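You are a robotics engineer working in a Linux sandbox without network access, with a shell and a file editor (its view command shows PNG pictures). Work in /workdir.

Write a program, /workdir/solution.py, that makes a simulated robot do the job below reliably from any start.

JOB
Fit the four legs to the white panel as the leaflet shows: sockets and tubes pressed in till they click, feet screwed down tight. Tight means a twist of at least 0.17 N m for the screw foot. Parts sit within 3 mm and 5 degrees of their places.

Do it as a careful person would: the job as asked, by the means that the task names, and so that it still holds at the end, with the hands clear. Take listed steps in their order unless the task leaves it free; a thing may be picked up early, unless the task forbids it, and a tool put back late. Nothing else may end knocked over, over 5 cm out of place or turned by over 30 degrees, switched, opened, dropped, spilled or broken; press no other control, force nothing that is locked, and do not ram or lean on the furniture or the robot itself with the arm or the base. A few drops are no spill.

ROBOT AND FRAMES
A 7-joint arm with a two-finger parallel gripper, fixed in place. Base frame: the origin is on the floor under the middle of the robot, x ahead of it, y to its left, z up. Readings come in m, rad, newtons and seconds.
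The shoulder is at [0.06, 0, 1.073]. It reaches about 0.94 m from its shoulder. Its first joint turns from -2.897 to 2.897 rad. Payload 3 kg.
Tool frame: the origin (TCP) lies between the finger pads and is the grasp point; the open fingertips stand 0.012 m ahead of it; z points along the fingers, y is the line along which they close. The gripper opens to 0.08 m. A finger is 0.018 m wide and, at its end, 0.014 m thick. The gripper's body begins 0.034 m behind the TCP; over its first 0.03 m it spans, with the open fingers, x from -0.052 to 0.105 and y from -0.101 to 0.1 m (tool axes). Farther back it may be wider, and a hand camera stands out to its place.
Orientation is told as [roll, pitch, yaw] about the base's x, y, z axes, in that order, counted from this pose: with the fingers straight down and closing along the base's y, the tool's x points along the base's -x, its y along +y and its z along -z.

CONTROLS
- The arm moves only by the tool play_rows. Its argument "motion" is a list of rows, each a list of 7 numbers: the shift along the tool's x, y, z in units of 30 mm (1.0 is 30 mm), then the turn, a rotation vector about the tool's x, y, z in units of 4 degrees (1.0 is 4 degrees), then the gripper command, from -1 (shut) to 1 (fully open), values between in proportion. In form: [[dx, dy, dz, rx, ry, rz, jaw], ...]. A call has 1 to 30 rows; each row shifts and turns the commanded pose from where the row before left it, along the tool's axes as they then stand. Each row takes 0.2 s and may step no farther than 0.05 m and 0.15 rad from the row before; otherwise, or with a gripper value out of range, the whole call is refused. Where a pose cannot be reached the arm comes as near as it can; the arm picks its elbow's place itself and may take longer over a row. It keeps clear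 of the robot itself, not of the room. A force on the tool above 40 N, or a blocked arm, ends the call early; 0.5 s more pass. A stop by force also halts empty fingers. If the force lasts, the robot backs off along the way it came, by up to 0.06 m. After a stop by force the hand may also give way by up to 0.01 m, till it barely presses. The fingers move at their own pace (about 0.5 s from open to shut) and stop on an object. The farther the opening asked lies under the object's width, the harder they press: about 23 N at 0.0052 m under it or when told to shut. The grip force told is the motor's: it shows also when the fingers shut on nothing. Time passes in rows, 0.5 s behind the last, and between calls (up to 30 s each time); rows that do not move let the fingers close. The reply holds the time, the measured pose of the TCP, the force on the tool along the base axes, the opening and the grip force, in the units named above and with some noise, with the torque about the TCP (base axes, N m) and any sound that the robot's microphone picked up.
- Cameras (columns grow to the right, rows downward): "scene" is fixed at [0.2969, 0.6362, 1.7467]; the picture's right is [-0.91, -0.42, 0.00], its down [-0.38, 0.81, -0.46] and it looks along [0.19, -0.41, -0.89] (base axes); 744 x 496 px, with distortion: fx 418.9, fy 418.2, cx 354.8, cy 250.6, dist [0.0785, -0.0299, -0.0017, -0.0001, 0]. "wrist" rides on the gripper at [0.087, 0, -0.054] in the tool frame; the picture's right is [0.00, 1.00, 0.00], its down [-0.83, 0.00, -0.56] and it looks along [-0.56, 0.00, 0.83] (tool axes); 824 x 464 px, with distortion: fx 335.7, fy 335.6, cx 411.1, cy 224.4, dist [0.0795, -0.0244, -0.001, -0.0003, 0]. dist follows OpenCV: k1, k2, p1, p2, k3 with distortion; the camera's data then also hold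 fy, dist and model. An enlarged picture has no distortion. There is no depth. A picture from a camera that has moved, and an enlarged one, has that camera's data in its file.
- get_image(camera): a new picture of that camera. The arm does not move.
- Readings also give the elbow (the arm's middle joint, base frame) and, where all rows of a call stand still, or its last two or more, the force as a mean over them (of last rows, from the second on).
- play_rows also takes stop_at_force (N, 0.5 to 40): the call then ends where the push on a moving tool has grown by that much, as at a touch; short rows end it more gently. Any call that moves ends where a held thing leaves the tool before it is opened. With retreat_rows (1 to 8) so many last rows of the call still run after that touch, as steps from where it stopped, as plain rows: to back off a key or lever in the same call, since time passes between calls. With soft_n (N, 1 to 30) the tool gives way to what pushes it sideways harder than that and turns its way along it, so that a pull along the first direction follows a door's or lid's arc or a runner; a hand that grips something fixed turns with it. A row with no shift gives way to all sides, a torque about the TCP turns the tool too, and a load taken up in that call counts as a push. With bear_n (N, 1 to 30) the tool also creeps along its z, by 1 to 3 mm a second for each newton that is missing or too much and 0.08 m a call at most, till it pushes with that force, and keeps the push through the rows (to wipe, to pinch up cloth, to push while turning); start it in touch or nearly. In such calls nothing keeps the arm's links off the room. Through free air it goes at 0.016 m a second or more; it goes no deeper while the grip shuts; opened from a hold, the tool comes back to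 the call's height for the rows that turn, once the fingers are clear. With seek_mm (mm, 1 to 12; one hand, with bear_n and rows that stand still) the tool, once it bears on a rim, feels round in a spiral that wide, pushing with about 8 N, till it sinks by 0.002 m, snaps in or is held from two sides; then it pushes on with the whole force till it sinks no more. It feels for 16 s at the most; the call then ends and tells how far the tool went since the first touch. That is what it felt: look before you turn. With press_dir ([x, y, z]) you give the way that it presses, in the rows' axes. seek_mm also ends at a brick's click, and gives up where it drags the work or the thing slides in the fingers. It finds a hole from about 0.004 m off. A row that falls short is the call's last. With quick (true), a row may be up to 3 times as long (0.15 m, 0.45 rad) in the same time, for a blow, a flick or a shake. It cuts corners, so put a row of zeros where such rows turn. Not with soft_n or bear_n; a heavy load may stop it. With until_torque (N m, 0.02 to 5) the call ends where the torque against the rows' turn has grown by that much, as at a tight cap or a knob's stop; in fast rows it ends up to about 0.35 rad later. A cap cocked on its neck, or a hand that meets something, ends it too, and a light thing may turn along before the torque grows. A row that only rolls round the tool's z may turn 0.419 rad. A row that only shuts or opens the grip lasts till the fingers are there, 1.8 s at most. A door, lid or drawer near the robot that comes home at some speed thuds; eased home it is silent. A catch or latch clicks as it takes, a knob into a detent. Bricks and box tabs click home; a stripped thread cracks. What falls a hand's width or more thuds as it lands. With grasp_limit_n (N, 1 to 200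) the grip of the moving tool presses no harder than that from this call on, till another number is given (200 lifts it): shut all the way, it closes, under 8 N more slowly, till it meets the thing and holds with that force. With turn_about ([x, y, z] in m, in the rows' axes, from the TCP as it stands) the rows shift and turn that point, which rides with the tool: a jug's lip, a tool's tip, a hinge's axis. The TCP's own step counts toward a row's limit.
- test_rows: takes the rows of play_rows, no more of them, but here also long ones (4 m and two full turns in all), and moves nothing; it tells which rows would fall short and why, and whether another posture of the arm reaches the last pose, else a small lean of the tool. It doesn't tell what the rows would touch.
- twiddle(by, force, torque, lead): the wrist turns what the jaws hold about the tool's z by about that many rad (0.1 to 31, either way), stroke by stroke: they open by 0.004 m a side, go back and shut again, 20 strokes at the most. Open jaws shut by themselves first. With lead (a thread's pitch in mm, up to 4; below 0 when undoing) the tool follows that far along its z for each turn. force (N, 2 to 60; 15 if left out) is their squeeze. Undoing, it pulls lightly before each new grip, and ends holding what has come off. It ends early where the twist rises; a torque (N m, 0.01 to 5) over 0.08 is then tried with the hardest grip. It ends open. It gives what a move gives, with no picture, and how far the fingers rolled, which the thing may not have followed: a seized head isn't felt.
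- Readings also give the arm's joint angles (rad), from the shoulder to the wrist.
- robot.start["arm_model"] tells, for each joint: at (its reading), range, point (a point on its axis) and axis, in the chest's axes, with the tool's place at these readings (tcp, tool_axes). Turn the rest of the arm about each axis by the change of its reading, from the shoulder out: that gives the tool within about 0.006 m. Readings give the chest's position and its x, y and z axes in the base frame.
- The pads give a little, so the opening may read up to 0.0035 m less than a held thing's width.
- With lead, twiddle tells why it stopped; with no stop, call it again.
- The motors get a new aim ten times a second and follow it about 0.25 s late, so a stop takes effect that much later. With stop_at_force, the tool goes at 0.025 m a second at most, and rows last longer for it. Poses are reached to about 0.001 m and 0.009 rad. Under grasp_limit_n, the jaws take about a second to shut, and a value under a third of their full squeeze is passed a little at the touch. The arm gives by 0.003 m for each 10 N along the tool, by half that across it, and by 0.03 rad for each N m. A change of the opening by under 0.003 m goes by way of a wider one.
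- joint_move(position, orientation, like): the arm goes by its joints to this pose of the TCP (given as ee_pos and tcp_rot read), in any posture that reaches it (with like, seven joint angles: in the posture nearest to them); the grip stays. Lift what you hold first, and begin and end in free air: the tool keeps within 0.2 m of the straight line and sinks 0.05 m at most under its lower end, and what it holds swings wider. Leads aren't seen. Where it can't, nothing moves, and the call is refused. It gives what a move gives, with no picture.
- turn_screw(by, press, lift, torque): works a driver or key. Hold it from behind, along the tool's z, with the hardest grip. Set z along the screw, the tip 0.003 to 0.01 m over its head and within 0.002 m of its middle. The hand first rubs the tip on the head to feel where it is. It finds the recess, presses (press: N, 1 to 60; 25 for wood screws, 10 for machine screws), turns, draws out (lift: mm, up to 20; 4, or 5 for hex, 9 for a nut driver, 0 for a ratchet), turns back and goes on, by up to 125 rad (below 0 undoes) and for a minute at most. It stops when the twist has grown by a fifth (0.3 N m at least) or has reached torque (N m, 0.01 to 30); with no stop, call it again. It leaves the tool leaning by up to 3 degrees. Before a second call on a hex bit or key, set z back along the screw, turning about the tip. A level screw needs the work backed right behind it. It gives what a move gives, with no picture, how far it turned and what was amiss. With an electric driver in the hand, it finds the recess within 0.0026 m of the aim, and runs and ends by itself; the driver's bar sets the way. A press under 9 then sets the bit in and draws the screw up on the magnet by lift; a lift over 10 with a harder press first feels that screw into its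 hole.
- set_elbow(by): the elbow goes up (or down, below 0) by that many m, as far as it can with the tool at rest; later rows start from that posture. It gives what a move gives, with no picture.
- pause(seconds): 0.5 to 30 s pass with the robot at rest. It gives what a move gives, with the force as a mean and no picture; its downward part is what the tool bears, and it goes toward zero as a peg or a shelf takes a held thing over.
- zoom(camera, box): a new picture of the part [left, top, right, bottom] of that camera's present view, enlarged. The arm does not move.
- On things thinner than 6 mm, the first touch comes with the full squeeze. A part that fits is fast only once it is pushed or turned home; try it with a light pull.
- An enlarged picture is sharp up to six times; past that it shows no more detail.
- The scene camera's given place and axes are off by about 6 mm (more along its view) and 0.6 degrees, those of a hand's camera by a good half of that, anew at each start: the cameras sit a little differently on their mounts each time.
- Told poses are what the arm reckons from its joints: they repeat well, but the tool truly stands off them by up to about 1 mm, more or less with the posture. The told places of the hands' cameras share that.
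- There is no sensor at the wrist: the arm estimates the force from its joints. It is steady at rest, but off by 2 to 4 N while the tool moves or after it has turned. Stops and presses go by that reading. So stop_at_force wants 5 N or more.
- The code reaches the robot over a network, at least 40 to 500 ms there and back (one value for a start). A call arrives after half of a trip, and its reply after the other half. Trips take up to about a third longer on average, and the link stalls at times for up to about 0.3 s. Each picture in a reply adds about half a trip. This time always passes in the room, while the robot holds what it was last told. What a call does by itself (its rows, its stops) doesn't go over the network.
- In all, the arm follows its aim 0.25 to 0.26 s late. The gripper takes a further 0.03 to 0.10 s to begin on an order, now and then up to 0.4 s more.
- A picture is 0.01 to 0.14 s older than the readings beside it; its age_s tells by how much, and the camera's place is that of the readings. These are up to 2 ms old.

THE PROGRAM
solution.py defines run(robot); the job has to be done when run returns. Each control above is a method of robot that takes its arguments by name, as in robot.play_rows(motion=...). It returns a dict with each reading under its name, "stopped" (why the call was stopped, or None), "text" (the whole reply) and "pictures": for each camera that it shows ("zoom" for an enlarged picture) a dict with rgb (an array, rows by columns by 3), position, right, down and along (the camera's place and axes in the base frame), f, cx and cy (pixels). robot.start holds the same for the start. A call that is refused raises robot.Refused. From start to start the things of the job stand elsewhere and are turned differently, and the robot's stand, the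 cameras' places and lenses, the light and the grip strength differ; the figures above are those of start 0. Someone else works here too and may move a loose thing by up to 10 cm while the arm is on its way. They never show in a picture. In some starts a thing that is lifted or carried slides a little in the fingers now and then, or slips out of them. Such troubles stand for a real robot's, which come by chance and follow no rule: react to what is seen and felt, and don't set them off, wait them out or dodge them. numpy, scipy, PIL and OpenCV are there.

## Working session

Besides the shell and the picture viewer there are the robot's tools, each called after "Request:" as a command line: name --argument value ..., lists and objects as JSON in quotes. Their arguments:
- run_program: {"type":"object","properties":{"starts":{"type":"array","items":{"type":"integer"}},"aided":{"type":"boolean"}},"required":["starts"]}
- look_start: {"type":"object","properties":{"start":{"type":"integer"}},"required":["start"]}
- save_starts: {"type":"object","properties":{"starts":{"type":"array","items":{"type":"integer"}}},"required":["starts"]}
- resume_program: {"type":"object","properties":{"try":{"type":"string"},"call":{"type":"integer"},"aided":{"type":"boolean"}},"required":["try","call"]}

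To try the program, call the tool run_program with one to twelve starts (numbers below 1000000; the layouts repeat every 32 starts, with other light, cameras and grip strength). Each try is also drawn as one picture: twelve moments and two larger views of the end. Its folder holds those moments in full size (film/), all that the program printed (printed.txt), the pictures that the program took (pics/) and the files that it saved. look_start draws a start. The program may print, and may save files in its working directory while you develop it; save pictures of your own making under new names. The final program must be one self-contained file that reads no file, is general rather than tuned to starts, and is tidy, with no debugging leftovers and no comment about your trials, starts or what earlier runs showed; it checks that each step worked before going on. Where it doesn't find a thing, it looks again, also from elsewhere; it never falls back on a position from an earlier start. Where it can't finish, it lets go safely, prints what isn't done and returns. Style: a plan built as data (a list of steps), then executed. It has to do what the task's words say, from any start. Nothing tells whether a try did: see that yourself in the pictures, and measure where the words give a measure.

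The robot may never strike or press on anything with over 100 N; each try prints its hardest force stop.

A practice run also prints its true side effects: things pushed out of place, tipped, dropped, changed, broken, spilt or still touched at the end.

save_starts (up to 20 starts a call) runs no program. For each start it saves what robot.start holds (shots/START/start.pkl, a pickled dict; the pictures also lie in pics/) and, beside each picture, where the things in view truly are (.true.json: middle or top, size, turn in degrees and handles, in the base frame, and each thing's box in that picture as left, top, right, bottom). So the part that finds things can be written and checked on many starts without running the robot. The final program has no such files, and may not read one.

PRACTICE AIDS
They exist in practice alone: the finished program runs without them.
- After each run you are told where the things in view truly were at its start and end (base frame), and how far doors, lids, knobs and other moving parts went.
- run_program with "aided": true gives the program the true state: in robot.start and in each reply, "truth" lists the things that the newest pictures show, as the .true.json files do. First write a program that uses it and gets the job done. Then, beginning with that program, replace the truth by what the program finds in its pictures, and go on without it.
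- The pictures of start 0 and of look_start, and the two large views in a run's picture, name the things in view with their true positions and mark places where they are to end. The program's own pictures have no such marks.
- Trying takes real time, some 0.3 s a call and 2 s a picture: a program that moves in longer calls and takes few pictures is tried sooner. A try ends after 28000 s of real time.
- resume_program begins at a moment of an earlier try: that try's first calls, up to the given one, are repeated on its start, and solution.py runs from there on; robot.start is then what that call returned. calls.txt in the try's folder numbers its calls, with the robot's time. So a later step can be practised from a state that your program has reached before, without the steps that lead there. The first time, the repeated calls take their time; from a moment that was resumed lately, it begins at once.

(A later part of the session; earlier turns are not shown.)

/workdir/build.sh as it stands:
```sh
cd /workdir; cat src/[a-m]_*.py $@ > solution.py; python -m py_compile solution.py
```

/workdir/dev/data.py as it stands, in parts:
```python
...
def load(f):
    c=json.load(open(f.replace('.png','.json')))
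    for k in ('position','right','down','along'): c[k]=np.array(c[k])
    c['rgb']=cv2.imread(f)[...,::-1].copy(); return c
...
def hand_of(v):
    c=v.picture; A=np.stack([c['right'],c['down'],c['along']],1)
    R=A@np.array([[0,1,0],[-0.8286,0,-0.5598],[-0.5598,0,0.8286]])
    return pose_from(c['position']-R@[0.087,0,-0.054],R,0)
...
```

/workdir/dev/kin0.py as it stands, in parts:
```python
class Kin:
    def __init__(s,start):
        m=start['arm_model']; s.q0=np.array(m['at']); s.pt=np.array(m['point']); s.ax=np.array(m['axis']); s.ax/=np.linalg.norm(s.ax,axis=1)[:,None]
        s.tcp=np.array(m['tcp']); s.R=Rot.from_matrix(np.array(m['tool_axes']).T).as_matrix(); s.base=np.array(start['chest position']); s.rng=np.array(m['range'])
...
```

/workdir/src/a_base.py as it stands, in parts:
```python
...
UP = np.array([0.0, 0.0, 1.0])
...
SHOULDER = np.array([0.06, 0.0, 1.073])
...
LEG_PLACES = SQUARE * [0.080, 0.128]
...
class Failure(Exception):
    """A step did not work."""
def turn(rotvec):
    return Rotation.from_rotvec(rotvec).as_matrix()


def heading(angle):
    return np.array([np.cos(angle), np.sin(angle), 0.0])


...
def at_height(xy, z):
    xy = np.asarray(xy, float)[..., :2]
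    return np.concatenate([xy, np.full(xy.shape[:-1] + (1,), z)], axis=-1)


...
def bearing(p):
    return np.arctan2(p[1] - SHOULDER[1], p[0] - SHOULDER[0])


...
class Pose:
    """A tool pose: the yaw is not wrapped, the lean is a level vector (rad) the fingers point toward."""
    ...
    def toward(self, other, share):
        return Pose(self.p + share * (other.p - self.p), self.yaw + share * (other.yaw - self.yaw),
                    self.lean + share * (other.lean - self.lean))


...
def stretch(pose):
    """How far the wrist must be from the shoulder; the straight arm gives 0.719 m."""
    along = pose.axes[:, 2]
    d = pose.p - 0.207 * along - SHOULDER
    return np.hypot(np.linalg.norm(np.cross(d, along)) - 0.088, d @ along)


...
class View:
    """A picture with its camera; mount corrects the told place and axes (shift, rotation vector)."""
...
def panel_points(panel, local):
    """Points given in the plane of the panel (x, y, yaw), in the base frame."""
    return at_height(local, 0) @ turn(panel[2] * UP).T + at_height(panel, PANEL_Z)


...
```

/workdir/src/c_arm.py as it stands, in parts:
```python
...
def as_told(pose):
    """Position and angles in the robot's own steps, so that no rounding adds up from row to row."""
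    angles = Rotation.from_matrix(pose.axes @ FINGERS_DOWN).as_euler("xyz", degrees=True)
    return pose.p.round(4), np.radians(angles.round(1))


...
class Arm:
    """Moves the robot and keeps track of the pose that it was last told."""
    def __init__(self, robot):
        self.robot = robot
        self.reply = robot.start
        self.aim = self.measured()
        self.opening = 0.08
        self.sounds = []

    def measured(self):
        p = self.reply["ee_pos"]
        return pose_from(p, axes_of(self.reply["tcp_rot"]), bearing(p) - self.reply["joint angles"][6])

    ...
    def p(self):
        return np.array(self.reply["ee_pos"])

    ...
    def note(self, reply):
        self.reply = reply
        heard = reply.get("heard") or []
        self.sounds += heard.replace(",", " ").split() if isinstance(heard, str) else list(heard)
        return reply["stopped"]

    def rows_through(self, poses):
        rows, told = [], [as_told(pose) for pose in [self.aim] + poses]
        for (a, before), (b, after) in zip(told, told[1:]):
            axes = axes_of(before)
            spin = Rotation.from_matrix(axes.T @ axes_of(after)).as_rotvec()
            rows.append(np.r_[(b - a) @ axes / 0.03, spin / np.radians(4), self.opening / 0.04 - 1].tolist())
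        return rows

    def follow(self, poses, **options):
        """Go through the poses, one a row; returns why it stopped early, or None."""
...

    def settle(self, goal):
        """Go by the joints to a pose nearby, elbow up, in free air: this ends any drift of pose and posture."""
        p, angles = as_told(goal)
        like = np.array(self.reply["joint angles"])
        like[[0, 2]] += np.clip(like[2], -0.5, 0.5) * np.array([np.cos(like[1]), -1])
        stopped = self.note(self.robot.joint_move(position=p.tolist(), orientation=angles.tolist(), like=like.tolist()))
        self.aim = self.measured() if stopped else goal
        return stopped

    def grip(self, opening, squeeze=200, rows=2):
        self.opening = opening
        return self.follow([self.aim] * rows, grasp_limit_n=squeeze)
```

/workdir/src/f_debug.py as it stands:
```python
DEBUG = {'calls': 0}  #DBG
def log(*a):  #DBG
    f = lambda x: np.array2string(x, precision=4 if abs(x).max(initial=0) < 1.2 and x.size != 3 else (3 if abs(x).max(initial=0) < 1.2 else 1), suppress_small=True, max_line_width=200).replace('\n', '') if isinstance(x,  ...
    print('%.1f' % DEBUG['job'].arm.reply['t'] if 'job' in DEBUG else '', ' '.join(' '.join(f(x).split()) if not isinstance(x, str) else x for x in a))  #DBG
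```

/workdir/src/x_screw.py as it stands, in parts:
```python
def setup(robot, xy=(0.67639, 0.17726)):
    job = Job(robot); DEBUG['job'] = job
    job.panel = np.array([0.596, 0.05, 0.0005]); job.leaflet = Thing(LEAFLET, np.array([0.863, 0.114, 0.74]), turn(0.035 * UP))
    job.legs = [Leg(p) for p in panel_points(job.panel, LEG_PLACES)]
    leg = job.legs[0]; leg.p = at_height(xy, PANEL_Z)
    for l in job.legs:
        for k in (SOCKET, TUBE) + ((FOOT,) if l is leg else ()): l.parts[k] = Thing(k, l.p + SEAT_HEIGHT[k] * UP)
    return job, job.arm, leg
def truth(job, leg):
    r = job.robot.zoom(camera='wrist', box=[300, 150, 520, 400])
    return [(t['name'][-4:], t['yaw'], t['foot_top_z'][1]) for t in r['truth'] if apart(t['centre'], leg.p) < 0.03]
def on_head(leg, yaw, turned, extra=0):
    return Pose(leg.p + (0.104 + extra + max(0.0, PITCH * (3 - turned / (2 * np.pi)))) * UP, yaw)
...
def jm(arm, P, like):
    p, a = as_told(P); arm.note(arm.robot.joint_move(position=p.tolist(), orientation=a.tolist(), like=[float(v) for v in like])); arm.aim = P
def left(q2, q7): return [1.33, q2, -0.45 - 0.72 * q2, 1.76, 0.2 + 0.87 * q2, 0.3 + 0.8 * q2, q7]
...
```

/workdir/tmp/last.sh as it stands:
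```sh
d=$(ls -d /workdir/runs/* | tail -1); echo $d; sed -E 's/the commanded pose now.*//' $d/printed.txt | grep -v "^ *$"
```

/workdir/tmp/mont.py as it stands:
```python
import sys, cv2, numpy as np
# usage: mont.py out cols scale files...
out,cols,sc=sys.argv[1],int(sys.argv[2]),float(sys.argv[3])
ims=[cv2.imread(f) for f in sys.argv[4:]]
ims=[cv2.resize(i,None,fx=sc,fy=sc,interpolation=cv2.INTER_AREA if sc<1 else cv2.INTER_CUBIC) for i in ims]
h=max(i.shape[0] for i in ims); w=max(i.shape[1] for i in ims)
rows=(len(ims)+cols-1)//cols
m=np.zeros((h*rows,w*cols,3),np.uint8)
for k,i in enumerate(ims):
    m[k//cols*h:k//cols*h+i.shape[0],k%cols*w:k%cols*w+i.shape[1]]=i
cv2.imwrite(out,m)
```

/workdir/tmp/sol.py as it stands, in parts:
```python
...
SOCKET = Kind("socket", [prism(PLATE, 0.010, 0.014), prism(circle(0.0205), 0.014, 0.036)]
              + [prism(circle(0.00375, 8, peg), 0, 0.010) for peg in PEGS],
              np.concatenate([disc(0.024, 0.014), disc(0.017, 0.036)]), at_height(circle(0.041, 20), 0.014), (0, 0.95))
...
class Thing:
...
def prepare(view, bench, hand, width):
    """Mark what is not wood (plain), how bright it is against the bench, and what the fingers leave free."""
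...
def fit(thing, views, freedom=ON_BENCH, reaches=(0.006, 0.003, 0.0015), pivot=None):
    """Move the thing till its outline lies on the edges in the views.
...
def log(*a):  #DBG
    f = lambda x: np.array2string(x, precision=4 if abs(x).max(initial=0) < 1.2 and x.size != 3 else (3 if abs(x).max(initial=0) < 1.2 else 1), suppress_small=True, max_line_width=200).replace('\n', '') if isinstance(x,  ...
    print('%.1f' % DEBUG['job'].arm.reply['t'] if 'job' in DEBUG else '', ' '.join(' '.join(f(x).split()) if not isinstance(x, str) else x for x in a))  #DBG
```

```bash
cd /workdir; cat > tmp/e.py <<'E'
def run(robot):
    job, arm, leg = setup(robot, (0.6756, 0.1778)); b = bearing(leg.p); arm.opening = 0.07
    hi = b + 2.6; turned = 18.4
    start = on_head(leg, hi, turned)
    for j in range(8):
        jm(arm, start, left(1.36 + 0.003 * j, -3.25)); e = at_height(arm.p - start.p, 0)
        if np.linalg.norm(e) < 0.00025: break
    log('  jm', j, e * 1000, arm.reply['elbow'][2], arm.sounds)
    arm.grip(0.058, rows=4); log(arm.reply['text'])
    arm.opening = 0
    goal = on_head(leg, hi - 1.5, turned + 1.5, -0.0005)
    st = arm.follow([start] * 5 + [start.toward(goal, (k + 1) / 25) for k in range(25)], soft_n=30, grasp_limit_n=10, until_torque=0.3)
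    log(arm.reply['text']); log('turned', hi - arm.aim.yaw)
    arm.note(robot.pause(seconds=1)); log(arm.reply['text'])
    arm.opening = 0.058
    arm.follow([arm.aim] * 3); log(arm.reply['text'])
    arm.note(robot.pause(seconds=1)); log(arm.reply['text'])
    log(truth(job, leg), arm.sounds)
    print(' ' * 3000)
E
bash build.sh src/x_screw.py tmp/e.py
```

```text
(no output)
```

Request:
resume_program --try "062_start1" --call 263 --aided true

```text
start 1: the program ran to its end; ended at 502 s after 7 calls; force stops 0; side effects: none; picture: runs/065_start1/film.png
truly, at the start (base frame, m): leg socket middle [0.498, 0.498, 0.758], turned -14.0 degrees; leg tube middle [0.65, -0.367, 0.784], turned 4.0 degrees; screw foot middle [0.633, -0.475, 0.756], turned 21.0 degrees; leg socket middle [0.716, 0.484, 0.758], turned 97.0 degrees; leg tube middle [0.728, -0.341, 0.784], turned -26.0 degrees; screw foot middle [0.531, -0.194, 0.756], turned 174.0 degrees; leg socket middle [0.697, 0.349, 0.758], turned 83.0 degrees; leg tube middle [0.815, -0.154, 0.784], turned -96.0 degrees; screw foot middle [0.454, -0.366, 0.756], turned -66.0 degrees; leg socket middle [0.475, 0.362, 0.758], turned 152.0 degrees; leg tube middle [0.641, -0.26, 0.784], turned -145.0 degrees; screw foot middle [0.44, -0.189, 0.756], turned -14.0 degrees
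truly, at the end (base frame, m): leg socket middle [0.515, -0.078, 0.766], turned -90.0 degrees; leg tube middle [0.675, 0.178, 0.807], turned -34.0 degrees; screw foot middle [0.633, -0.475, 0.756], turned 21.0 degrees; leg socket middle [0.515, 0.178, 0.766], turned 90.0 degrees; leg tube middle [0.515, 0.178, 0.807], turned -41.0 degrees; screw foot middle [0.531, -0.194, 0.756], turned 174.0 degrees; leg socket middle [0.675, 0.178, 0.766], turned -90.0 degrees; leg tube middle [0.515, -0.078, 0.807], turned -82.0 degrees; screw foot middle [0.675, 0.178, 0.851], turned -73.0 degrees; leg socket middle [0.675, -0.078, 0.766], turned 180.0 degrees; leg tube middle [0.675, -0.078, 0.807], turned -3.0 degrees; screw foot middle [0.44, -0.189, 0.756], turned -14.0 degrees; bottom panel middle [0.595, 0.05, 0.749], turned -90.0 degrees; leaflet middle [0.861, 0.115, 0.873], turned -88.0 degrees
```

```bash
cd /workdir; bash tmp/last.sh | grep -v -E "^(chest|joint angles|elbow|grip_force)"
```

```text
/workdir/runs/065_start1
491.4   jm 0 [0.1 0.1 0. ] 1.15 []
492.9 t: 492.9
ee_pos: [0.6756, 0.1779, 0.8625]
tcp_rot: [0.0, 0.002, 2.882]
wrist_force: [0.5, 0.6, -0.8]
mean force: [0.51, 0.63, -0.85]
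moment: [-0.07, 0.05, -0.04]
width: 0.0576
joints allow a turn about the tool's z of: [5.236, -0.349]
496.6 t: 496.6
ee_pos: [0.6757, 0.178, 0.8624]
tcp_rot: [0.002, 0.002, 2.692]
wrist_force: [0.1, -1.0, 0.6]
moment: [0.02, -0.03, 0.08]
width: 0.0473
joints allow a turn about the tool's z of: [5.061, -0.524]
stopped in row 9: the torque grew by the amount asked; the commanded pose is now the measured one
496.6 turned 0.1892
498.3 t: 498.3
ee_pos: [0.6757, 0.178, 0.8624]
tcp_rot: [0.002, 0.002, 2.693]
wrist_force: [0.0, -1.0, 0.6]
mean force: [0.16, -1.08, 0.54]
moment: [0.01, -0.03, 0.05]
width: 0.0473
500.0 t: 500.0
ee_pos: [0.6757, 0.178, 0.8624]
tcp_rot: [0.002, 0.002, 2.702]
wrist_force: [0.4, -1.2, 0.8]
mean force: [0.26, -1.18, 0.84]
moment: [0.05, 0.02, 0.11]
width: 0.0583
joints allow a turn about the tool's z of: [5.061, -0.524]
501.7 t: 501.7
ee_pos: [0.6757, 0.178, 0.8624]
tcp_rot: [0.002, 0.002, 2.702]
wrist_force: [-0.1, -0.8, 0.8]
mean force: [0.0, -1.03, 0.97]
moment: [0.03, -0.05, 0.14]
width: 0.0583
501.7 [('tube', -34.0, 0.851), ('cket', -90.0, 0.784), ('foot', -73.0, 0.867)] []
```

```bash
cd /workdir; cat > tmp/e.py <<'E'
def run(robot):
    job, arm, leg = setup(robot, (0.6756, 0.1778)); b = bearing(leg.p); arm.opening = 0.07
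    hi = b + 2.6; turned = 18.4
    start = on_head(leg, hi, turned)
    for j in range(8):
        jm(arm, start, left(1.36 + 0.003 * j, -3.25)); e = at_height(arm.p - start.p, 0)
        if np.linalg.norm(e) < 0.00025: break
    log('  jm', j, e * 1000, arm.reply['elbow'][2], arm.sounds)
    arm.grip(0.058, rows=4); log(arm.reply['moment'])
    arm.opening = 0
    arm.follow([start] * 5, soft_n=30, grasp_limit_n=10)
    for k in range(16):
        g = on_head(leg, hi - 0.04 * (k + 1), turned + 0.04 * (k + 1))
        arm.follow([g], soft_n=30)
        log(k, 'cmd', 0.04 * (k + 1), 'lag', arm.measured().yaw - g.yaw, arm.reply['moment'], arm.reply['wrist_force'], arm.width, arm.sounds, truth(job, leg)[-1] if k % 2 else '')
    arm.opening = 0.058
    arm.follow([arm.aim] * 3); log(arm.reply['moment'])
    log(truth(job, leg), arm.sounds)
    print(' ' * 3000)
E
bash build.sh src/x_screw.py tmp/e.py
```

```text
(no output)
```

Request:
resume_program --try "062_start1" --call 263 --aided true

```text
start 1: the program ran to its end; ended at 515 s after 29 calls; force stops 0; side effects: none; picture: runs/066_start1/film.png
truly, at the start (base frame, m): leg socket middle [0.498, 0.498, 0.758], turned -14.0 degrees; leg tube middle [0.65, -0.367, 0.784], turned 4.0 degrees; screw foot middle [0.633, -0.475, 0.756], turned 21.0 degrees; leg socket middle [0.716, 0.484, 0.758], turned 97.0 degrees; leg tube middle [0.728, -0.341, 0.784], turned -26.0 degrees; screw foot middle [0.531, -0.194, 0.756], turned 174.0 degrees; leg socket middle [0.697, 0.349, 0.758], turned 83.0 degrees; leg tube middle [0.815, -0.154, 0.784], turned -96.0 degrees; screw foot middle [0.454, -0.366, 0.756], turned -66.0 degrees; leg socket middle [0.475, 0.362, 0.758], turned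 152.0 degrees; leg tube middle [0.641, -0.26, 0.784], turned -145.0 degrees; screw foot middle [0.44, -0.189, 0.756], turned -14.0 degrees
truly, at the end (base frame, m): leg socket middle [0.515, -0.078, 0.766], turned -90.0 degrees; leg tube middle [0.675, 0.178, 0.807], turned -34.0 degrees; screw foot middle [0.633, -0.475, 0.756], turned 21.0 degrees; leg socket middle [0.515, 0.178, 0.766], turned 90.0 degrees; leg tube middle [0.515, 0.178, 0.807], turned -41.0 degrees; screw foot middle [0.531, -0.194, 0.756], turned 174.0 degrees; leg socket middle [0.675, 0.178, 0.766], turned -90.0 degrees; leg tube middle [0.515, -0.078, 0.807], turned -82.0 degrees; screw foot middle [0.675, 0.178, 0.851], turned -89.0 degrees; leg socket middle [0.675, -0.078, 0.766], turned 180.0 degrees; leg tube middle [0.675, -0.078, 0.807], turned -3.0 degrees; screw foot middle [0.44, -0.189, 0.756], turned -14.0 degrees; bottom panel middle [0.595, 0.05, 0.749], turned -90.0 degrees; leaflet middle [0.861, 0.115, 0.873], turned -88.0 degrees
```

```bash
cd /workdir; bash tmp/last.sh | grep -v -E "^(chest|joint angles|elbow|grip_force)"
```

```text
/workdir/runs/066_start1
491.4   jm 0 [0.2 0. 0. ] 1.147 []
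492.9 [-0.11, 0.06, -0.06]
496.1 0 cmd 0.04 lag -0.0001722 [-0.03, -0.11, 0.13] [-0.4, 0.1, 0.1] 0.0475 [] 
497.1 1 cmd 0.08 lag 0.004828 [0.04, -0.02, 0.07] [0.0, -0.7, 0.4] 0.0475 [] ('foot', -68.0, 0.867)
498.4 2 cmd 0.12 lag 0.004828 [0.04, -0.04, 0.12] [-0.7, 0.2, -0.2] 0.0475 [] 
499.3 3 cmd 0.16 lag 0.002828 [0.05, -0.01, 0.13] [0.2, -0.9, 0.4] 0.0475 [] ('foot', -72.0, 0.867)
500.6 4 cmd 0.2 lag 0.004828 [-0.06, -0.13, 0.14] [-1.1, 0.4, -0.2] 0.0473 [] 
501.5 5 cmd 0.24 lag 0.005828 [-0.13, 0.0, 0.21] [0.2, 0.8, -0.1] 0.0473 [] ('foot', -74.0, 0.867)
502.8 6 cmd 0.28 lag 0.006828 [0.01, 0.04, 0.2] [0.2, -0.7, -1.0] 0.0471 [] 
503.7 7 cmd 0.32 lag 0.005828 [0.07, 0.02, 0.22] [-0.3, -0.6, -0.9] 0.0471 [] ('foot', -78.0, 0.867)
504.9 8 cmd 0.36 lag 0.01083 [0.08, -0.06, 0.25] [-0.2, -1.1, 0.8] 0.0471 [] 
505.9 9 cmd 0.4 lag 0.008828 [-0.1, 0.0, 0.19] [-0.7, 0.5, 0.8] 0.0471 [] ('foot', -82.0, 0.867)
507.1 10 cmd 0.44 lag 0.007828 [0.04, 0.12, 0.3] [0.5, -0.8, 0.2] 0.0471 [] 
508.1 11 cmd 0.48 lag 0.01083 [-0.02, 0.01, 0.25] [-0.1, -0.7, -0.4] 0.0471 [] ('foot', -87.0, 0.867)
509.3 12 cmd 0.52 lag 0.01283 [0.13, 0.0, 0.27] [-0.1, -0.7, 0.1] 0.0471 [] 
510.2 13 cmd 0.56 lag 0.01583 [-0.12, 0.0, 0.46] [0.6, 0.2, -0.1] 0.0473 [] ('foot', -89.0, 0.867)
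511.5 14 cmd 0.6 lag 0.01983 [0.03, -0.06, 0.47] [0.0, -1.2, 1.2] 0.0477 [] 
513.1 15 cmd 0.64 lag 0.01583 [0.01, 0.01, 0.39] [-0.4, -0.4, -0.3] 0.048 [] ('foot', -89.0, 0.867)
515.0 [0.03, -0.05, 0.0]
515.0 [('tube', -34.0, 0.851), ('cket', -90.0, 0.784), ('foot', -89.0, 0.867)] []
```

```bash
cd /workdir; grep -h -o -E "heard[^\n]{0,80}" runs/*/printed.txt | sort | uniq -c | sort -rn | head -20; grep -h -o -E "\['(snap|pop|thud|click|crack)[^]]*\]" runs/*/printed.txt | sort | uniq -c | sort -rn | head; cat dev/data.py; python - <<'E'
import json,glob
f=glob.glob('/workdir/shots/1/pics/*scene*.true.json')[0]
d=json.load(open(f)); 
print(type(d)); 
for t in (d if isinstance(d,list) else d['things'])[-3:]: print(t)
E
```

```text
      6 heard: s
      6 heard: pop
      2 heard: pop | fi
      1 heard', 'truth', 'pictures'])
     75 ['pop']
     22 ['snap']
import sys,glob,time,pickle,json,os
import numpy as np, cv2
np.set_printoptions(precision=4,suppress=True,linewidth=170)
def load(f):
    c=json.load(open(f.replace('.png','.json')))
    for k in ('position','right','down','along'): c[k]=np.array(c[k])
    c['rgb']=cv2.imread(f)[...,::-1].copy(); return c
src=''.join(open(f).read() for f in sorted(glob.glob('/workdir/src/[a-m]_*.py')))
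open('/workdir/tmp/sol.py','w').write(src); sys.path.insert(0,'/workdir/tmp')
from sol import *
def start(n,run='027'):
    d=f'/workdir/runs/{run}_start{n}'
    T,log=pickle.load(open(d+'/data.pkl','rb'))
    V=[View(load(f)) for f in sorted(glob.glob(d+'/pics/*wrist.png'))][-13:]
    Z=[View(load(f)) for f in sorted(glob.glob(d+'/pics/*zoom.png'))]
    if not os.path.exists(d+'/cal.pkl'): pickle.dump(calibrate(V[:10],find_panel(V[:1])),open(d+'/cal.pkl','wb'))
    m,panel,_=pickle.load(open(d+'/cal.pkl','rb'))
    for v in V+Z: v.set_mount(m)
    return T,V,Z,panel,m
def mont(ims,cols,sc,out='/workdir/tmp/a.png'):
    ims=[np.clip(i,0,255).astype(np.uint8) for i in ims]
    ims=[cv2.resize(i if i.ndim==3 else np.dstack([i]*3),None,fx=sc,fy=sc,interpolation=cv2.INTER_AREA) for i in ims]
    h=max(i.shape[0] for i in ims); w=max(i.shape[1] for i in ims)
    m=np.zeros((h*((len(ims)+cols-1)//cols),w*cols,3),np.uint8)
    for k,i in enumerate(ims): m[k//cols*h:k//cols*h+i.shape[0],k%cols*w:k%cols*w+i.shape[1]]=i
    cv2.imwrite(out,m[...,::-1])
def hand_of(v):
    c=v.picture; A=np.stack([c['right'],c['down'],c['along']],1)
    R=A@np.array([[0,1,0],[-0.8286,0,-0.5598],[-0.5598,0,0.8286]])
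    return pose_from(c['position']-R@[0.087,0,-0.054],R,0)
def ready(n,run='027'):
    T,V,Z,panel,m=start(n,run); b=bench_colour(V[:6],panel)
    for v in V+Z: prepare(v,b,hand_of(v),0.08)
    return T,V,Z,panel,m
def draw(v,things,im=None):
    im=np.clip(v.rgb*(0.5+0.5*v.free[...,None])*1.3,0,255).astype(np.uint8) if im is None else im
    for t in things:
        if v.depth(t.p)<0.02: continue
        for u in v.project(t.place(outline(t,v,3)[0])):
            if v.shows(u): im[int(round(u[1])),int(round(u[0]))]=(0,255,0)
    return im
<class 'dict'>
{'name': 'leg socket', 'centre': [0.475, 0.362, 0.758], 'size': [0.054, 0.054, 0.036], 'yaw': 152.0, 'tilt': 0, 'foot_top_z': [0.74, 0.776], 'box': [234, 191, 259, 214]}
{'name': 'leg tube', 'centre': [0.641, -0.26, 0.784], 'size': [0.041, 0.041, 0.088], 'yaw': -145.0, 'tilt': 0, 'foot_top_z': [0.74, 0.828], 'box': [465, 301, 492, 351]}
{'name': 'screw foot', 'centre': [0.44, -0.189, 0.756], 'size': [0.049, 0.049, 0.032], 'yaw': -14.0, 'tilt': 0, 'foot_top_z': [0.74, 0.772], 'box': [336, 339, 367, 373]}
```

```bash
cd /workdir; python - <<'E'
import json,glob,numpy as np
for n in range(32):
    fs=glob.glob(f'/workdir/shots/{n}/pics/*scene*.true.json')
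    if not fs: continue
    T=json.load(open(fs[0]))['things']
    P=[t for t in T if 'panel' in t['name']]; L=[t for t in T if 'leaf' in t['name']]
    if n==0: print(json.load(open(fs[0])).keys(), set(t['name'] for t in T))
    R=sorted([(round(float(np.hypot(t['centre'][0]-0.06,t['centre'][1])),3),t['name'][-4:]) for t in T])[::-1]
    print(n,len(T),R[:3],R[-1], [(p['centre'],p['yaw']) for p in P+L])
E
```

```text
dict_keys(['time_s', 'things']) {'screw foot', 'leg tube', 'leg socket'}
0 12 [(0.73, 'tube'), (0.726, 'foot'), (0.692, 'tube')] (0.331, 'foot') []
1 12 [(0.815, 'cket'), (0.771, 'tube'), (0.75, 'tube')] (0.424, 'foot') []
2 12 [(0.791, 'cket'), (0.758, 'cket'), (0.724, 'cket')] (0.349, 'foot') []
3 13 [(0.813, 'tube'), (0.806, 'tube'), (0.79, 'foot')] (0.537, 'cket') [([0.646, 0.0, 0.749], -90.0)]
4 13 [(0.757, 'tube'), (0.756, 'foot'), (0.723, 'foot')] (0.356, 'foot') [([0.596, 0.05, 0.749], -90.0)]
5 12 [(0.879, 'tube'), (0.858, 'tube'), (0.826, 'tube')] (0.493, 'cket') []
6 13 [(0.753, 'foot'), (0.731, 'tube'), (0.709, 'cket')] (0.397, 'foot') [([0.421, -0.28, 0.749], -135.0)]
7 12 [(0.768, 'tube'), (0.754, 'cket'), (0.735, 'tube')] (0.391, 'cket') []
8 13 [(0.791, 'tube'), (0.738, 'tube'), (0.73, 'cket')] (0.443, 'cket') [([0.596, 0.0, 0.749], -90.0)]
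9 12 [(0.849, 'cket'), (0.848, 'tube'), (0.777, 'tube')] (0.36, 'tube') []
10 12 [(0.809, 'cket'), (0.808, 'cket'), (0.786, 'tube')] (0.362, 'tube') []
11 13 [(0.838, 'foot'), (0.809, 'tube'), (0.758, 'cket')] (0.365, 'cket') [([0.596, 0.05, 0.749], -90.0)]
12 14 [(0.816, 'flet'), (0.762, 'tube'), (0.752, 'cket')] (0.296, 'tube') [([0.546, 0.1, 0.749], -90.0), ([0.855, 0.183, 0.873], -79.0)]
13 12 [(0.843, 'foot'), (0.736, 'cket'), (0.714, 'cket')] (0.352, 'tube') []
14 12 [(0.741, 'foot'), (0.697, 'tube'), (0.688, 'cket')] (0.321, 'foot') []
15 12 [(0.772, 'cket'), (0.747, 'foot'), (0.689, 'tube')] (0.317, 'tube') []
16 12 [(0.887, 'tube'), (0.853, 'foot'), (0.805, 'cket')] (0.392, 'tube') []
17 12 [(0.784, 'cket'), (0.655, 'tube'), (0.65, 'foot')] (0.319, 'foot') []
18 13 [(0.776, 'tube'), (0.775, 'tube'), (0.704, 'foot')] (0.322, 'cket') [([0.546, 0.0, 0.749], -90.0)]
19 13 [(0.775, 'cket'), (0.683, 'cket'), (0.644, 'cket')] (0.332, 'tube') [([0.496, 0.2, 0.749], -90.0)]
20 12 [(0.846, 'tube'), (0.84, 'cket'), (0.76, 'cket')] (0.362, 'foot') []
21 13 [(0.809, 'cket'), (0.778, 'cket'), (0.738, 'cket')] (0.326, 'foot') [([0.546, 0.2, 0.749], -90.0)]
22 13 [(0.819, 'foot'), (0.747, 'foot'), (0.651, 'foot')] (0.43, 'tube') [([0.546, 0.0, 0.749], -90.0)]
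23 13 [(0.847, 'cket'), (0.816, 'tube'), (0.75, 'cket')] (0.41, 'tube') [([0.596, 0.15, 0.749], -90.0)]
24 13 [(0.833, 'tube'), (0.807, 'foot'), (0.77, 'cket')] (0.459, 'foot') [([0.596, 0.0, 0.749], -90.0)]
25 13 [(0.79, 'cket'), (0.785, 'foot'), (0.725, 'tube')] (0.349, 'foot') [([0.596, 0.1, 0.749], -90.0)]
26 13 [(0.733, 'cket'), (0.731, 'tube'), (0.689, 'tube')] (0.427, 'tube') [([0.596, 0.1, 0.749], -90.0)]
27 13 [(0.893, 'tube'), (0.821, 'tube'), (0.778, 'tube')] (0.373, 'foot') [([0.596, 0.0, 0.749], -90.0)]
28 13 [(0.816, 'cket'), (0.766, 'cket'), (0.7, 'tube')] (0.361, 'foot') [([0.596, 0.15, 0.749], -90.0)]
29 12 [(0.808, 'tube'), (0.751, 'cket'), (0.722, 'tube')] (0.42, 'foot') []
30 13 [(0.805, 'tube'), (0.775, 'foot'), (0.717, 'cket')] (0.348, 'tube') [([0.596, 0.15, 0.749], -90.0)]
31 13 [(0.721, 'tube'), (0.696, 'cket'), (0.688, 'foot')] (0.299, 'foot') [([0.546, 0.1, 0.749], -90.0)]
```

```bash
cd /workdir; grep -n get_image runs/028_start1/calls.txt | awk '{printf "%s(%s) ", $1,$2}'; ls runs/028_start1/pics | grep png | tr '\n' ' '
```

```text
3:3(4.8) 5:5(8.1) 7:7(10.8) 9:9(13.9) 11:11(17.0) 13:13(19.7) 15:15(22.5) 17:17(25.6) 19:19(29.5) 21:21(34.6) 23:23(37.9) 27:27(49.5) 29:29(52.8) 36:36(64.2) 44:44(81.7) 46:46(85.0) 53:53(97.3) 61:61(112.2) 63:63(115.5) 70:70(129.1) 78:78(146.0) 80:80(149.3) 87:87(160.0) 95:95(176.2) 97:97(179.5) 104:104(191.9) 122:122(220.4) 124:124(223.7) 131:131(236.5) 149:149(264.9) 151:151(268.1) 158:158(280.7) 165:165(291.3) 172:172(301.9) 190:190(330.1) 192:192(333.4) 199:199(344.9) 217:217(373.5) 219:219(376.8) 226:226(389.1) 293:293(538.9) 295:295(541.5) 297:297(544.6) 299:299(547.7) 301:301(550.4) 303:303(553.3) 318:318(589.9) 320:320(593.1) 327:327(606.8) 425:425(836.4) 427:427(839.7) 434:434(851.0) 535:535(1073.6) 537:537(1076.3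) 539:539(1079.4) 541:541(1082.5) 543:543(1085.1) 545:545(1088.0) 559:559(1116.4) 561:561(1119.7) 568:568(1129.6) 668:668(1357.8) 670:670(1360.4) 672:672(1363.5) 674:674(1366.6) 676:676(1369.3) 678:678(1372.2) 690:690(1400.3) 000_scene.png 000_wrist.png 003_wrist.png 006_wrist.png 008_wrist.png 011_wrist.png 013_wrist.png 016_wrist.png 018_wrist.png 021_wrist.png 023_wrist.png 026_wrist.png 028_wrist.png 033_wrist.png 036_wrist.png 045_wrist.png 055_wrist.png 058_wrist.png 067_wrist.png 077_wrist.png 079_wrist.png 088_wrist.png 098_wrist.png 100_wrist.png 109_wrist.png 118_wrist.png 121_wrist.png 129_wrist.png 149_wrist.png 152_wrist.png 160_wrist.png 180_wrist.png 182_wrist.png 190_wrist.png 197_wrist.png 205_wrist.png 225_wrist.png 227_wrist.png 234_wrist.png 254_wrist.png 256_wrist.png 264_wrist.png 337_wrist.png 339_wrist.png 341_wrist.png 343_wrist.png 345_wrist.png 347_wrist.png 363_wrist.png 365_wrist.png 373_wrist.png 477_wrist.png 479_wrist.png 486_wrist.png 591_wrist.png 593_wrist.png 595_wrist.png 597_wrist.png 600_wrist.png 602_wrist.png 616_wrist.png 618_wrist.png 625_wrist.png 729_wrist.png 731_wrist.png 733_wrist.png 735_wrist.png 737_wrist.png 739_wrist.png 751_wrist.png 
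```

```bash
cd /workdir; P=runs/028_start1/pics; python tmp/mont.py tmp/a.png 2 1 $P/129_wrist.png $P/190_wrist.png $P/264_wrist.png $P/045_wrist.png
```

```text
(no output)
```

View /workdir/tmp/a.png

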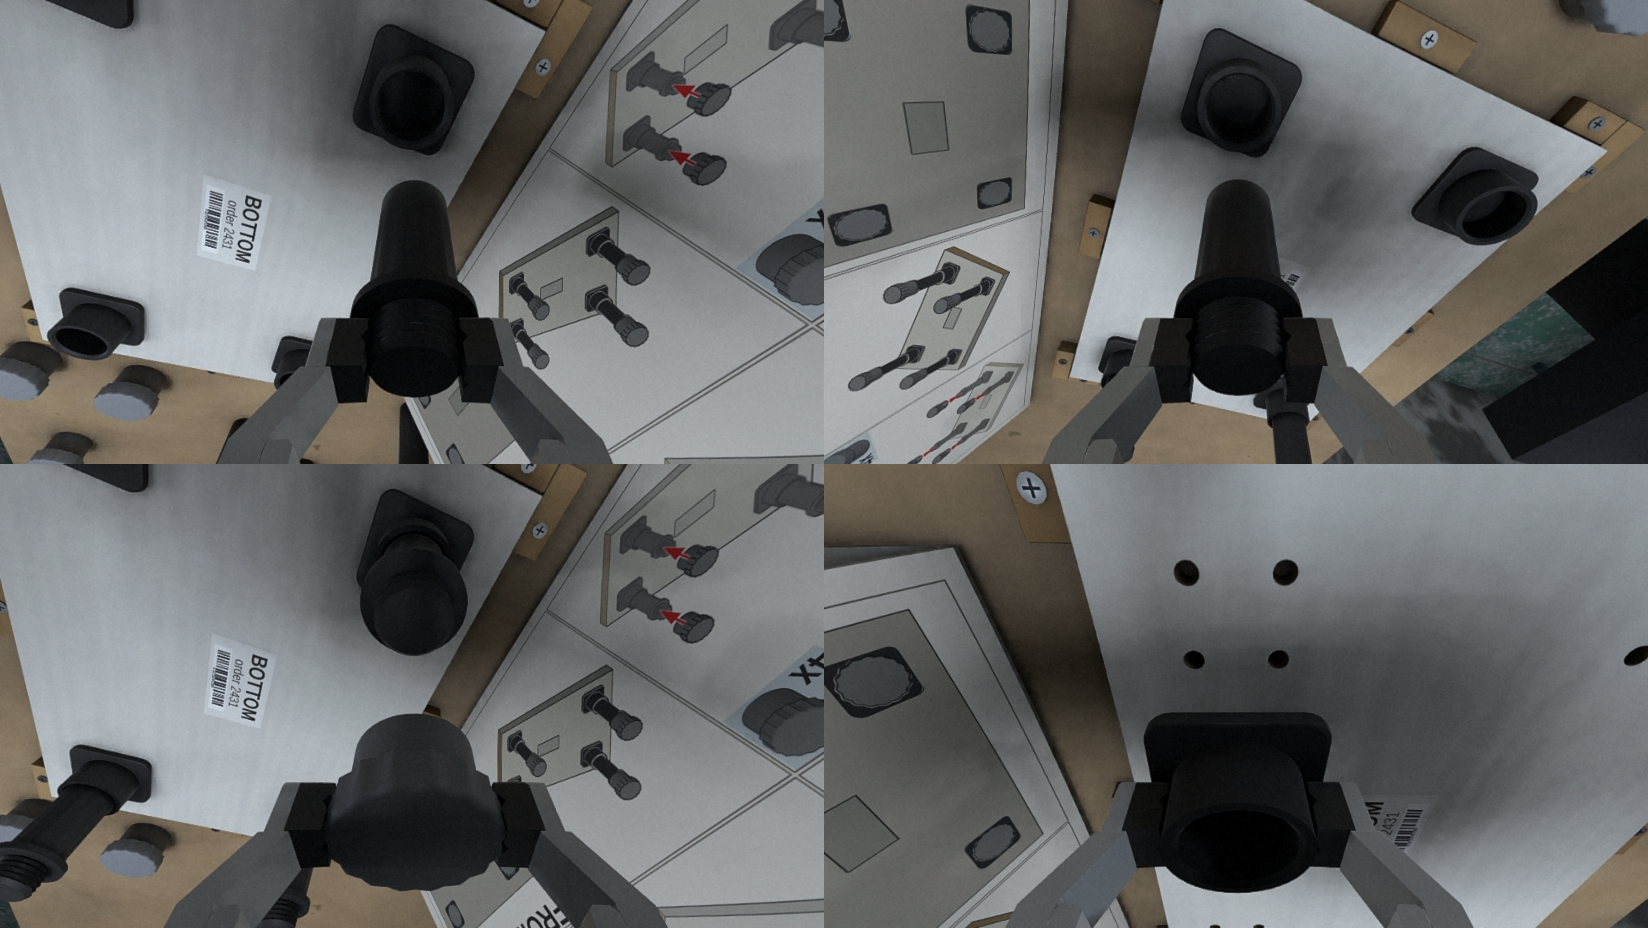

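```bash
cd /workdir; cat > tmp/t5.py <<'E'
exec(open('/workdir/dev/data.py').read())
m=np.array([-0.0004, 0.0017, -0.0047, -0.0033, -0.0018, 0.0014]); panel=np.array([0.596,0.05,0.0005]); b=np.array([107.,96,81])
L=panel_points(panel,LEG_PLACES)
for n,k in ((129,0),(160,3),(190,1),(197,1),(205,1),(234,2),(264,0)):
    v=View(load(f'/workdir/runs/028_start1/pics/{n}_wrist.png'),m); prepare(v,b,hand_of(v),0.027)
    t,s=fit(Thing(SOCKET,L[k]-0.01*UP),[v],np.diag([0.002,0.002,0,0,0,0.01])[[0,1,5]],(0.003,0.0015,0.001))
    print(n,k,t.p,(t.p-L[k])[:2]*1000,s)
E
python tmp/t5.py
```

```text
129 0 [0.6755 0.1777 0.748 ] [-0.3973 -0.297 ] 0.6031746031746031
160 3 [0.5157 0.178  0.748 ] [-0.2374  0.0055] 0.9009009009009009
190 1 [ 0.6755 -0.0783  0.748 ] [-0.5736 -0.3751] 0.768
197 1 [ 0.6756 -0.0785  0.748 ] [-0.5118 -0.5876] 0.7419354838709677
205 1 [ 0.6756 -0.0782  0.748 ] [-0.4178 -0.2412] 0.6557377049180327
234 2 [ 0.5157 -0.0784  0.748 ] [-0.413  -0.3504] 0.5701754385964912
264 0 [0.6758 0.1777 0.748 ] [-0.1144 -0.2969] 0.4132231404958678
```

```bash
cd /workdir; cp -r src tmp/src_v1; python - <<'E'
import re
p='/workdir/src/c_arm.py'; s=open(p).read()
s=s.replace('''        self.reply = robot.start
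        self.aim = self.measured()
        self.opening = 0.08
''','''        self.reply = robot.start
        if "arm_model" not in robot.start: robot.start["arm_model"] = DEBUG['model']  #DBG
        self.model = {name: np.array(values) for name, values in robot.start["arm_model"].items()}
        self.aim = self.measured()
        self.opening = 0.08
        self.elbow_out = False
''')
old=s[s.index('    def settle(self, goal):'):s.index('    def grip(self')]
new='''    def tool_at(self, angles):
        axes, shift = np.eye(3), SHOULDER * UP
        for point, axis, angle in zip(self.model["point"], self.model["axis"], angles - self.model["at"]):
            joint = axes @ point + shift
            axes = axes @ turn(angle * axis)
            shift = joint - axes @ point
        return axes @ self.model["tcp"] + shift, axes @ self.model["tool_axes"].T

    def posture(self, pose):
        """Joint angles for the pose, with the elbow up or else out to the left."""
        ahead = bearing(pose.p)
        if self.elbow_out:
            guess, kept = [ahead + 1.1, 1.385, -1.4, 1.8, 1.3, 1.3, ahead - 0.6 - pose.yaw], 1
        else:
            guess, kept = [ahead, 0.5, 0, 1.8, 0, 0.8, ahead - pose.yaw], 2

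        def misses(angles):
            p, axes = self.tool_at(angles)
            return np.r_[p - pose.p, (axes - pose.axes).ravel(), angles[kept] - guess[kept]]

        return least_squares(misses, guess).x

    def settle(self, goal, nudge=0.0):
        """Go to the pose by the joints, in free air: this ends any drift of pose and posture."""
        p, angles = as_told(goal)
        like = self.posture(goal) + nudge * np.eye(7)[1]
        stopped = self.note(self.robot.joint_move(position=p.tolist(), orientation=angles.tolist(), like=like.tolist()))
        self.aim = self.measured() if stopped else goal
        if stopped:
            raise Failure(f"the arm stopped on its way ({stopped})")

'''
s=s.replace(old,new)
s=s.replace('''    def rows_through(self, poses):
        rows, told = [], [as_told(pose) for pose in [self.aim] + poses]
        for (a, before), (b, after) in zip(told, told[1:]):''','''    def rows_through(self, poses):
        rows, told = [], [as_told(pose) for pose in [self.aim] + poses]
        for (a, before), (b, after) in zip(told, told[1:]):''')
s+='''
    def stroke(self, goal, squeeze):
        """Shut the fingers, turn to the goal and open them, all in one call in which the arm gives way."""
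        poses = [self.aim.toward(goal, share) for share in np.clip(np.arange(-4, 25) / 20, 0, 1)]
        rows = self.rows_through(poses)
        for row in rows[:-3]:
            row[6] = -1
        stopped = self.note(self.robot.play_rows(motion=rows, grasp_limit_n=squeeze, soft_n=30))
        self.aim = self.measured() if stopped else goal
        return stopped
'''
open(p,'w').write(s)
E
python - <<'E'
import pickle
m=pickle.load(open('/workdir/shots/1/start.pkl','rb'))['arm_model']
s=open('/workdir/src/f_debug.py').read()
s=s.replace("DEBUG = {'calls': 0}  #DBG","DEBUG = {'model': %r}  #DBG"%m)
open('/workdir/src/f_debug.py','w').write(s)
E
cat > tmp/t6.py <<'E'
exec(open('/workdir/dev/data.py').read())
class R: start=pickle.load(open('/workdir/shots/1/start.pkl','rb'))
a=Arm(R)
for out in (False,True):
  a.elbow_out=out
  for r,z,lean,yaw in ((0.3,0.77,0,0),(0.3,0.87,0,0),(0.45,0.87,0,2.4),(0.6,0.87,0,0),(0.75,0.87,0,0),(0.78,0.85,0,0),(0.85,0.9,0.5,0),(0.89,0.9,0.8,3.14),(0.5,1.13,-0.3,0)):
    P=Pose(at_height(SHOULDER+r*heading(0.3),z),yaw+0.3,lean*heading(0.3)); t=time.time(); q=a.posture(P)
    print(out,r,z,round(stretch(P),3),q,np.abs(a.tool_at(q)[0]-P.p).max().round(4),round(time.time()-t,3))
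E
python tmp/t6.py
```

```text
False 0.3 0.77 0.233 [ 0.3     0.2133  0.      2.9748 -0.0001 -0.0465  0.0003] 0.0 0.017
False 0.3 0.87 0.212 [ 0.3    -0.2931 -0.      3.0382 -0.      0.3964  0.0002] 0.0 0.007
False 0.45 0.87 0.362 [ 0.2999  0.0942 -0.      2.5688 -0.0001  0.4786 -2.3999] 0.0 0.005
False 0.6 0.87 0.512 [ 0.3     0.4335 -0.      2.033  -0.0001  0.6752  0.0002] 0.0 0.006
False 0.75 0.87 0.662 [ 0.3     0.8662  0.      1.2751 -0.0001  1.0004  0.0002] 0.0 0.007
False 0.78 0.85 0.692 [ 0.3     1.0352  0.      1.0218 -0.0001  1.0848  0.0002] 0.0 0.009
False 0.85 0.9 0.674 [ 0.3     0.9737  0.      1.1816 -0.0001  0.4864  0.0002] 0.0 0.007
False 0.89 0.9 0.686 [ 0.2999  1.1153 -0.      1.0784  0.0001  0.148  -3.1401] 0.0 0.009
False 0.5 1.13 0.554 [ 0.3     0.0105 -0.      1.8597 -0.0001  1.5714  0.0002] 0.0 0.007
True 0.3 0.77 0.233 [ 2.1845  1.385  -1.2278  2.8385  1.8449  1.292  -0.9603] 0.0 0.009
True 0.3 0.87 0.212 [ 2.3016  1.385  -1.6158  2.9065  1.4834  1.4003 -0.9014] 0.0 0.007
True 0.45 0.87 0.362 [ 1.8515  1.385  -1.5454  2.4429  1.4695  1.4124 -3.2809] 0.0 0.006
True 0.6 0.87 0.512 [ 1.4692  1.385  -1.4757  1.9259  1.4277  1.4183 -0.7368] 0.0 0.006
True 0.75 0.87 0.662 [ 0.993   1.385  -1.3341  1.1973  1.3087  1.423  -0.4624] 0.0 0.006
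True 0.78 0.85 0.692 [ 0.8249  1.385  -1.1878  0.9544  1.1916  1.3767 -0.3558] 0.0 0.007
True 0.85 0.9 0.674 [ 0.9162  1.385  -1.2112  1.0887  1.4734  0.8964 -0.508 ] 0.0 0.007
True 0.89 0.9 0.686 [ 0.8027  1.385  -0.9753  0.9534  1.513   0.4891 -3.7691] 0.0 0.007
True 0.5 1.13 0.554 [ 1.4102  1.385  -2.0387  1.7453  1.0351  2.1966 -0.8652] 0.0 0.008
```

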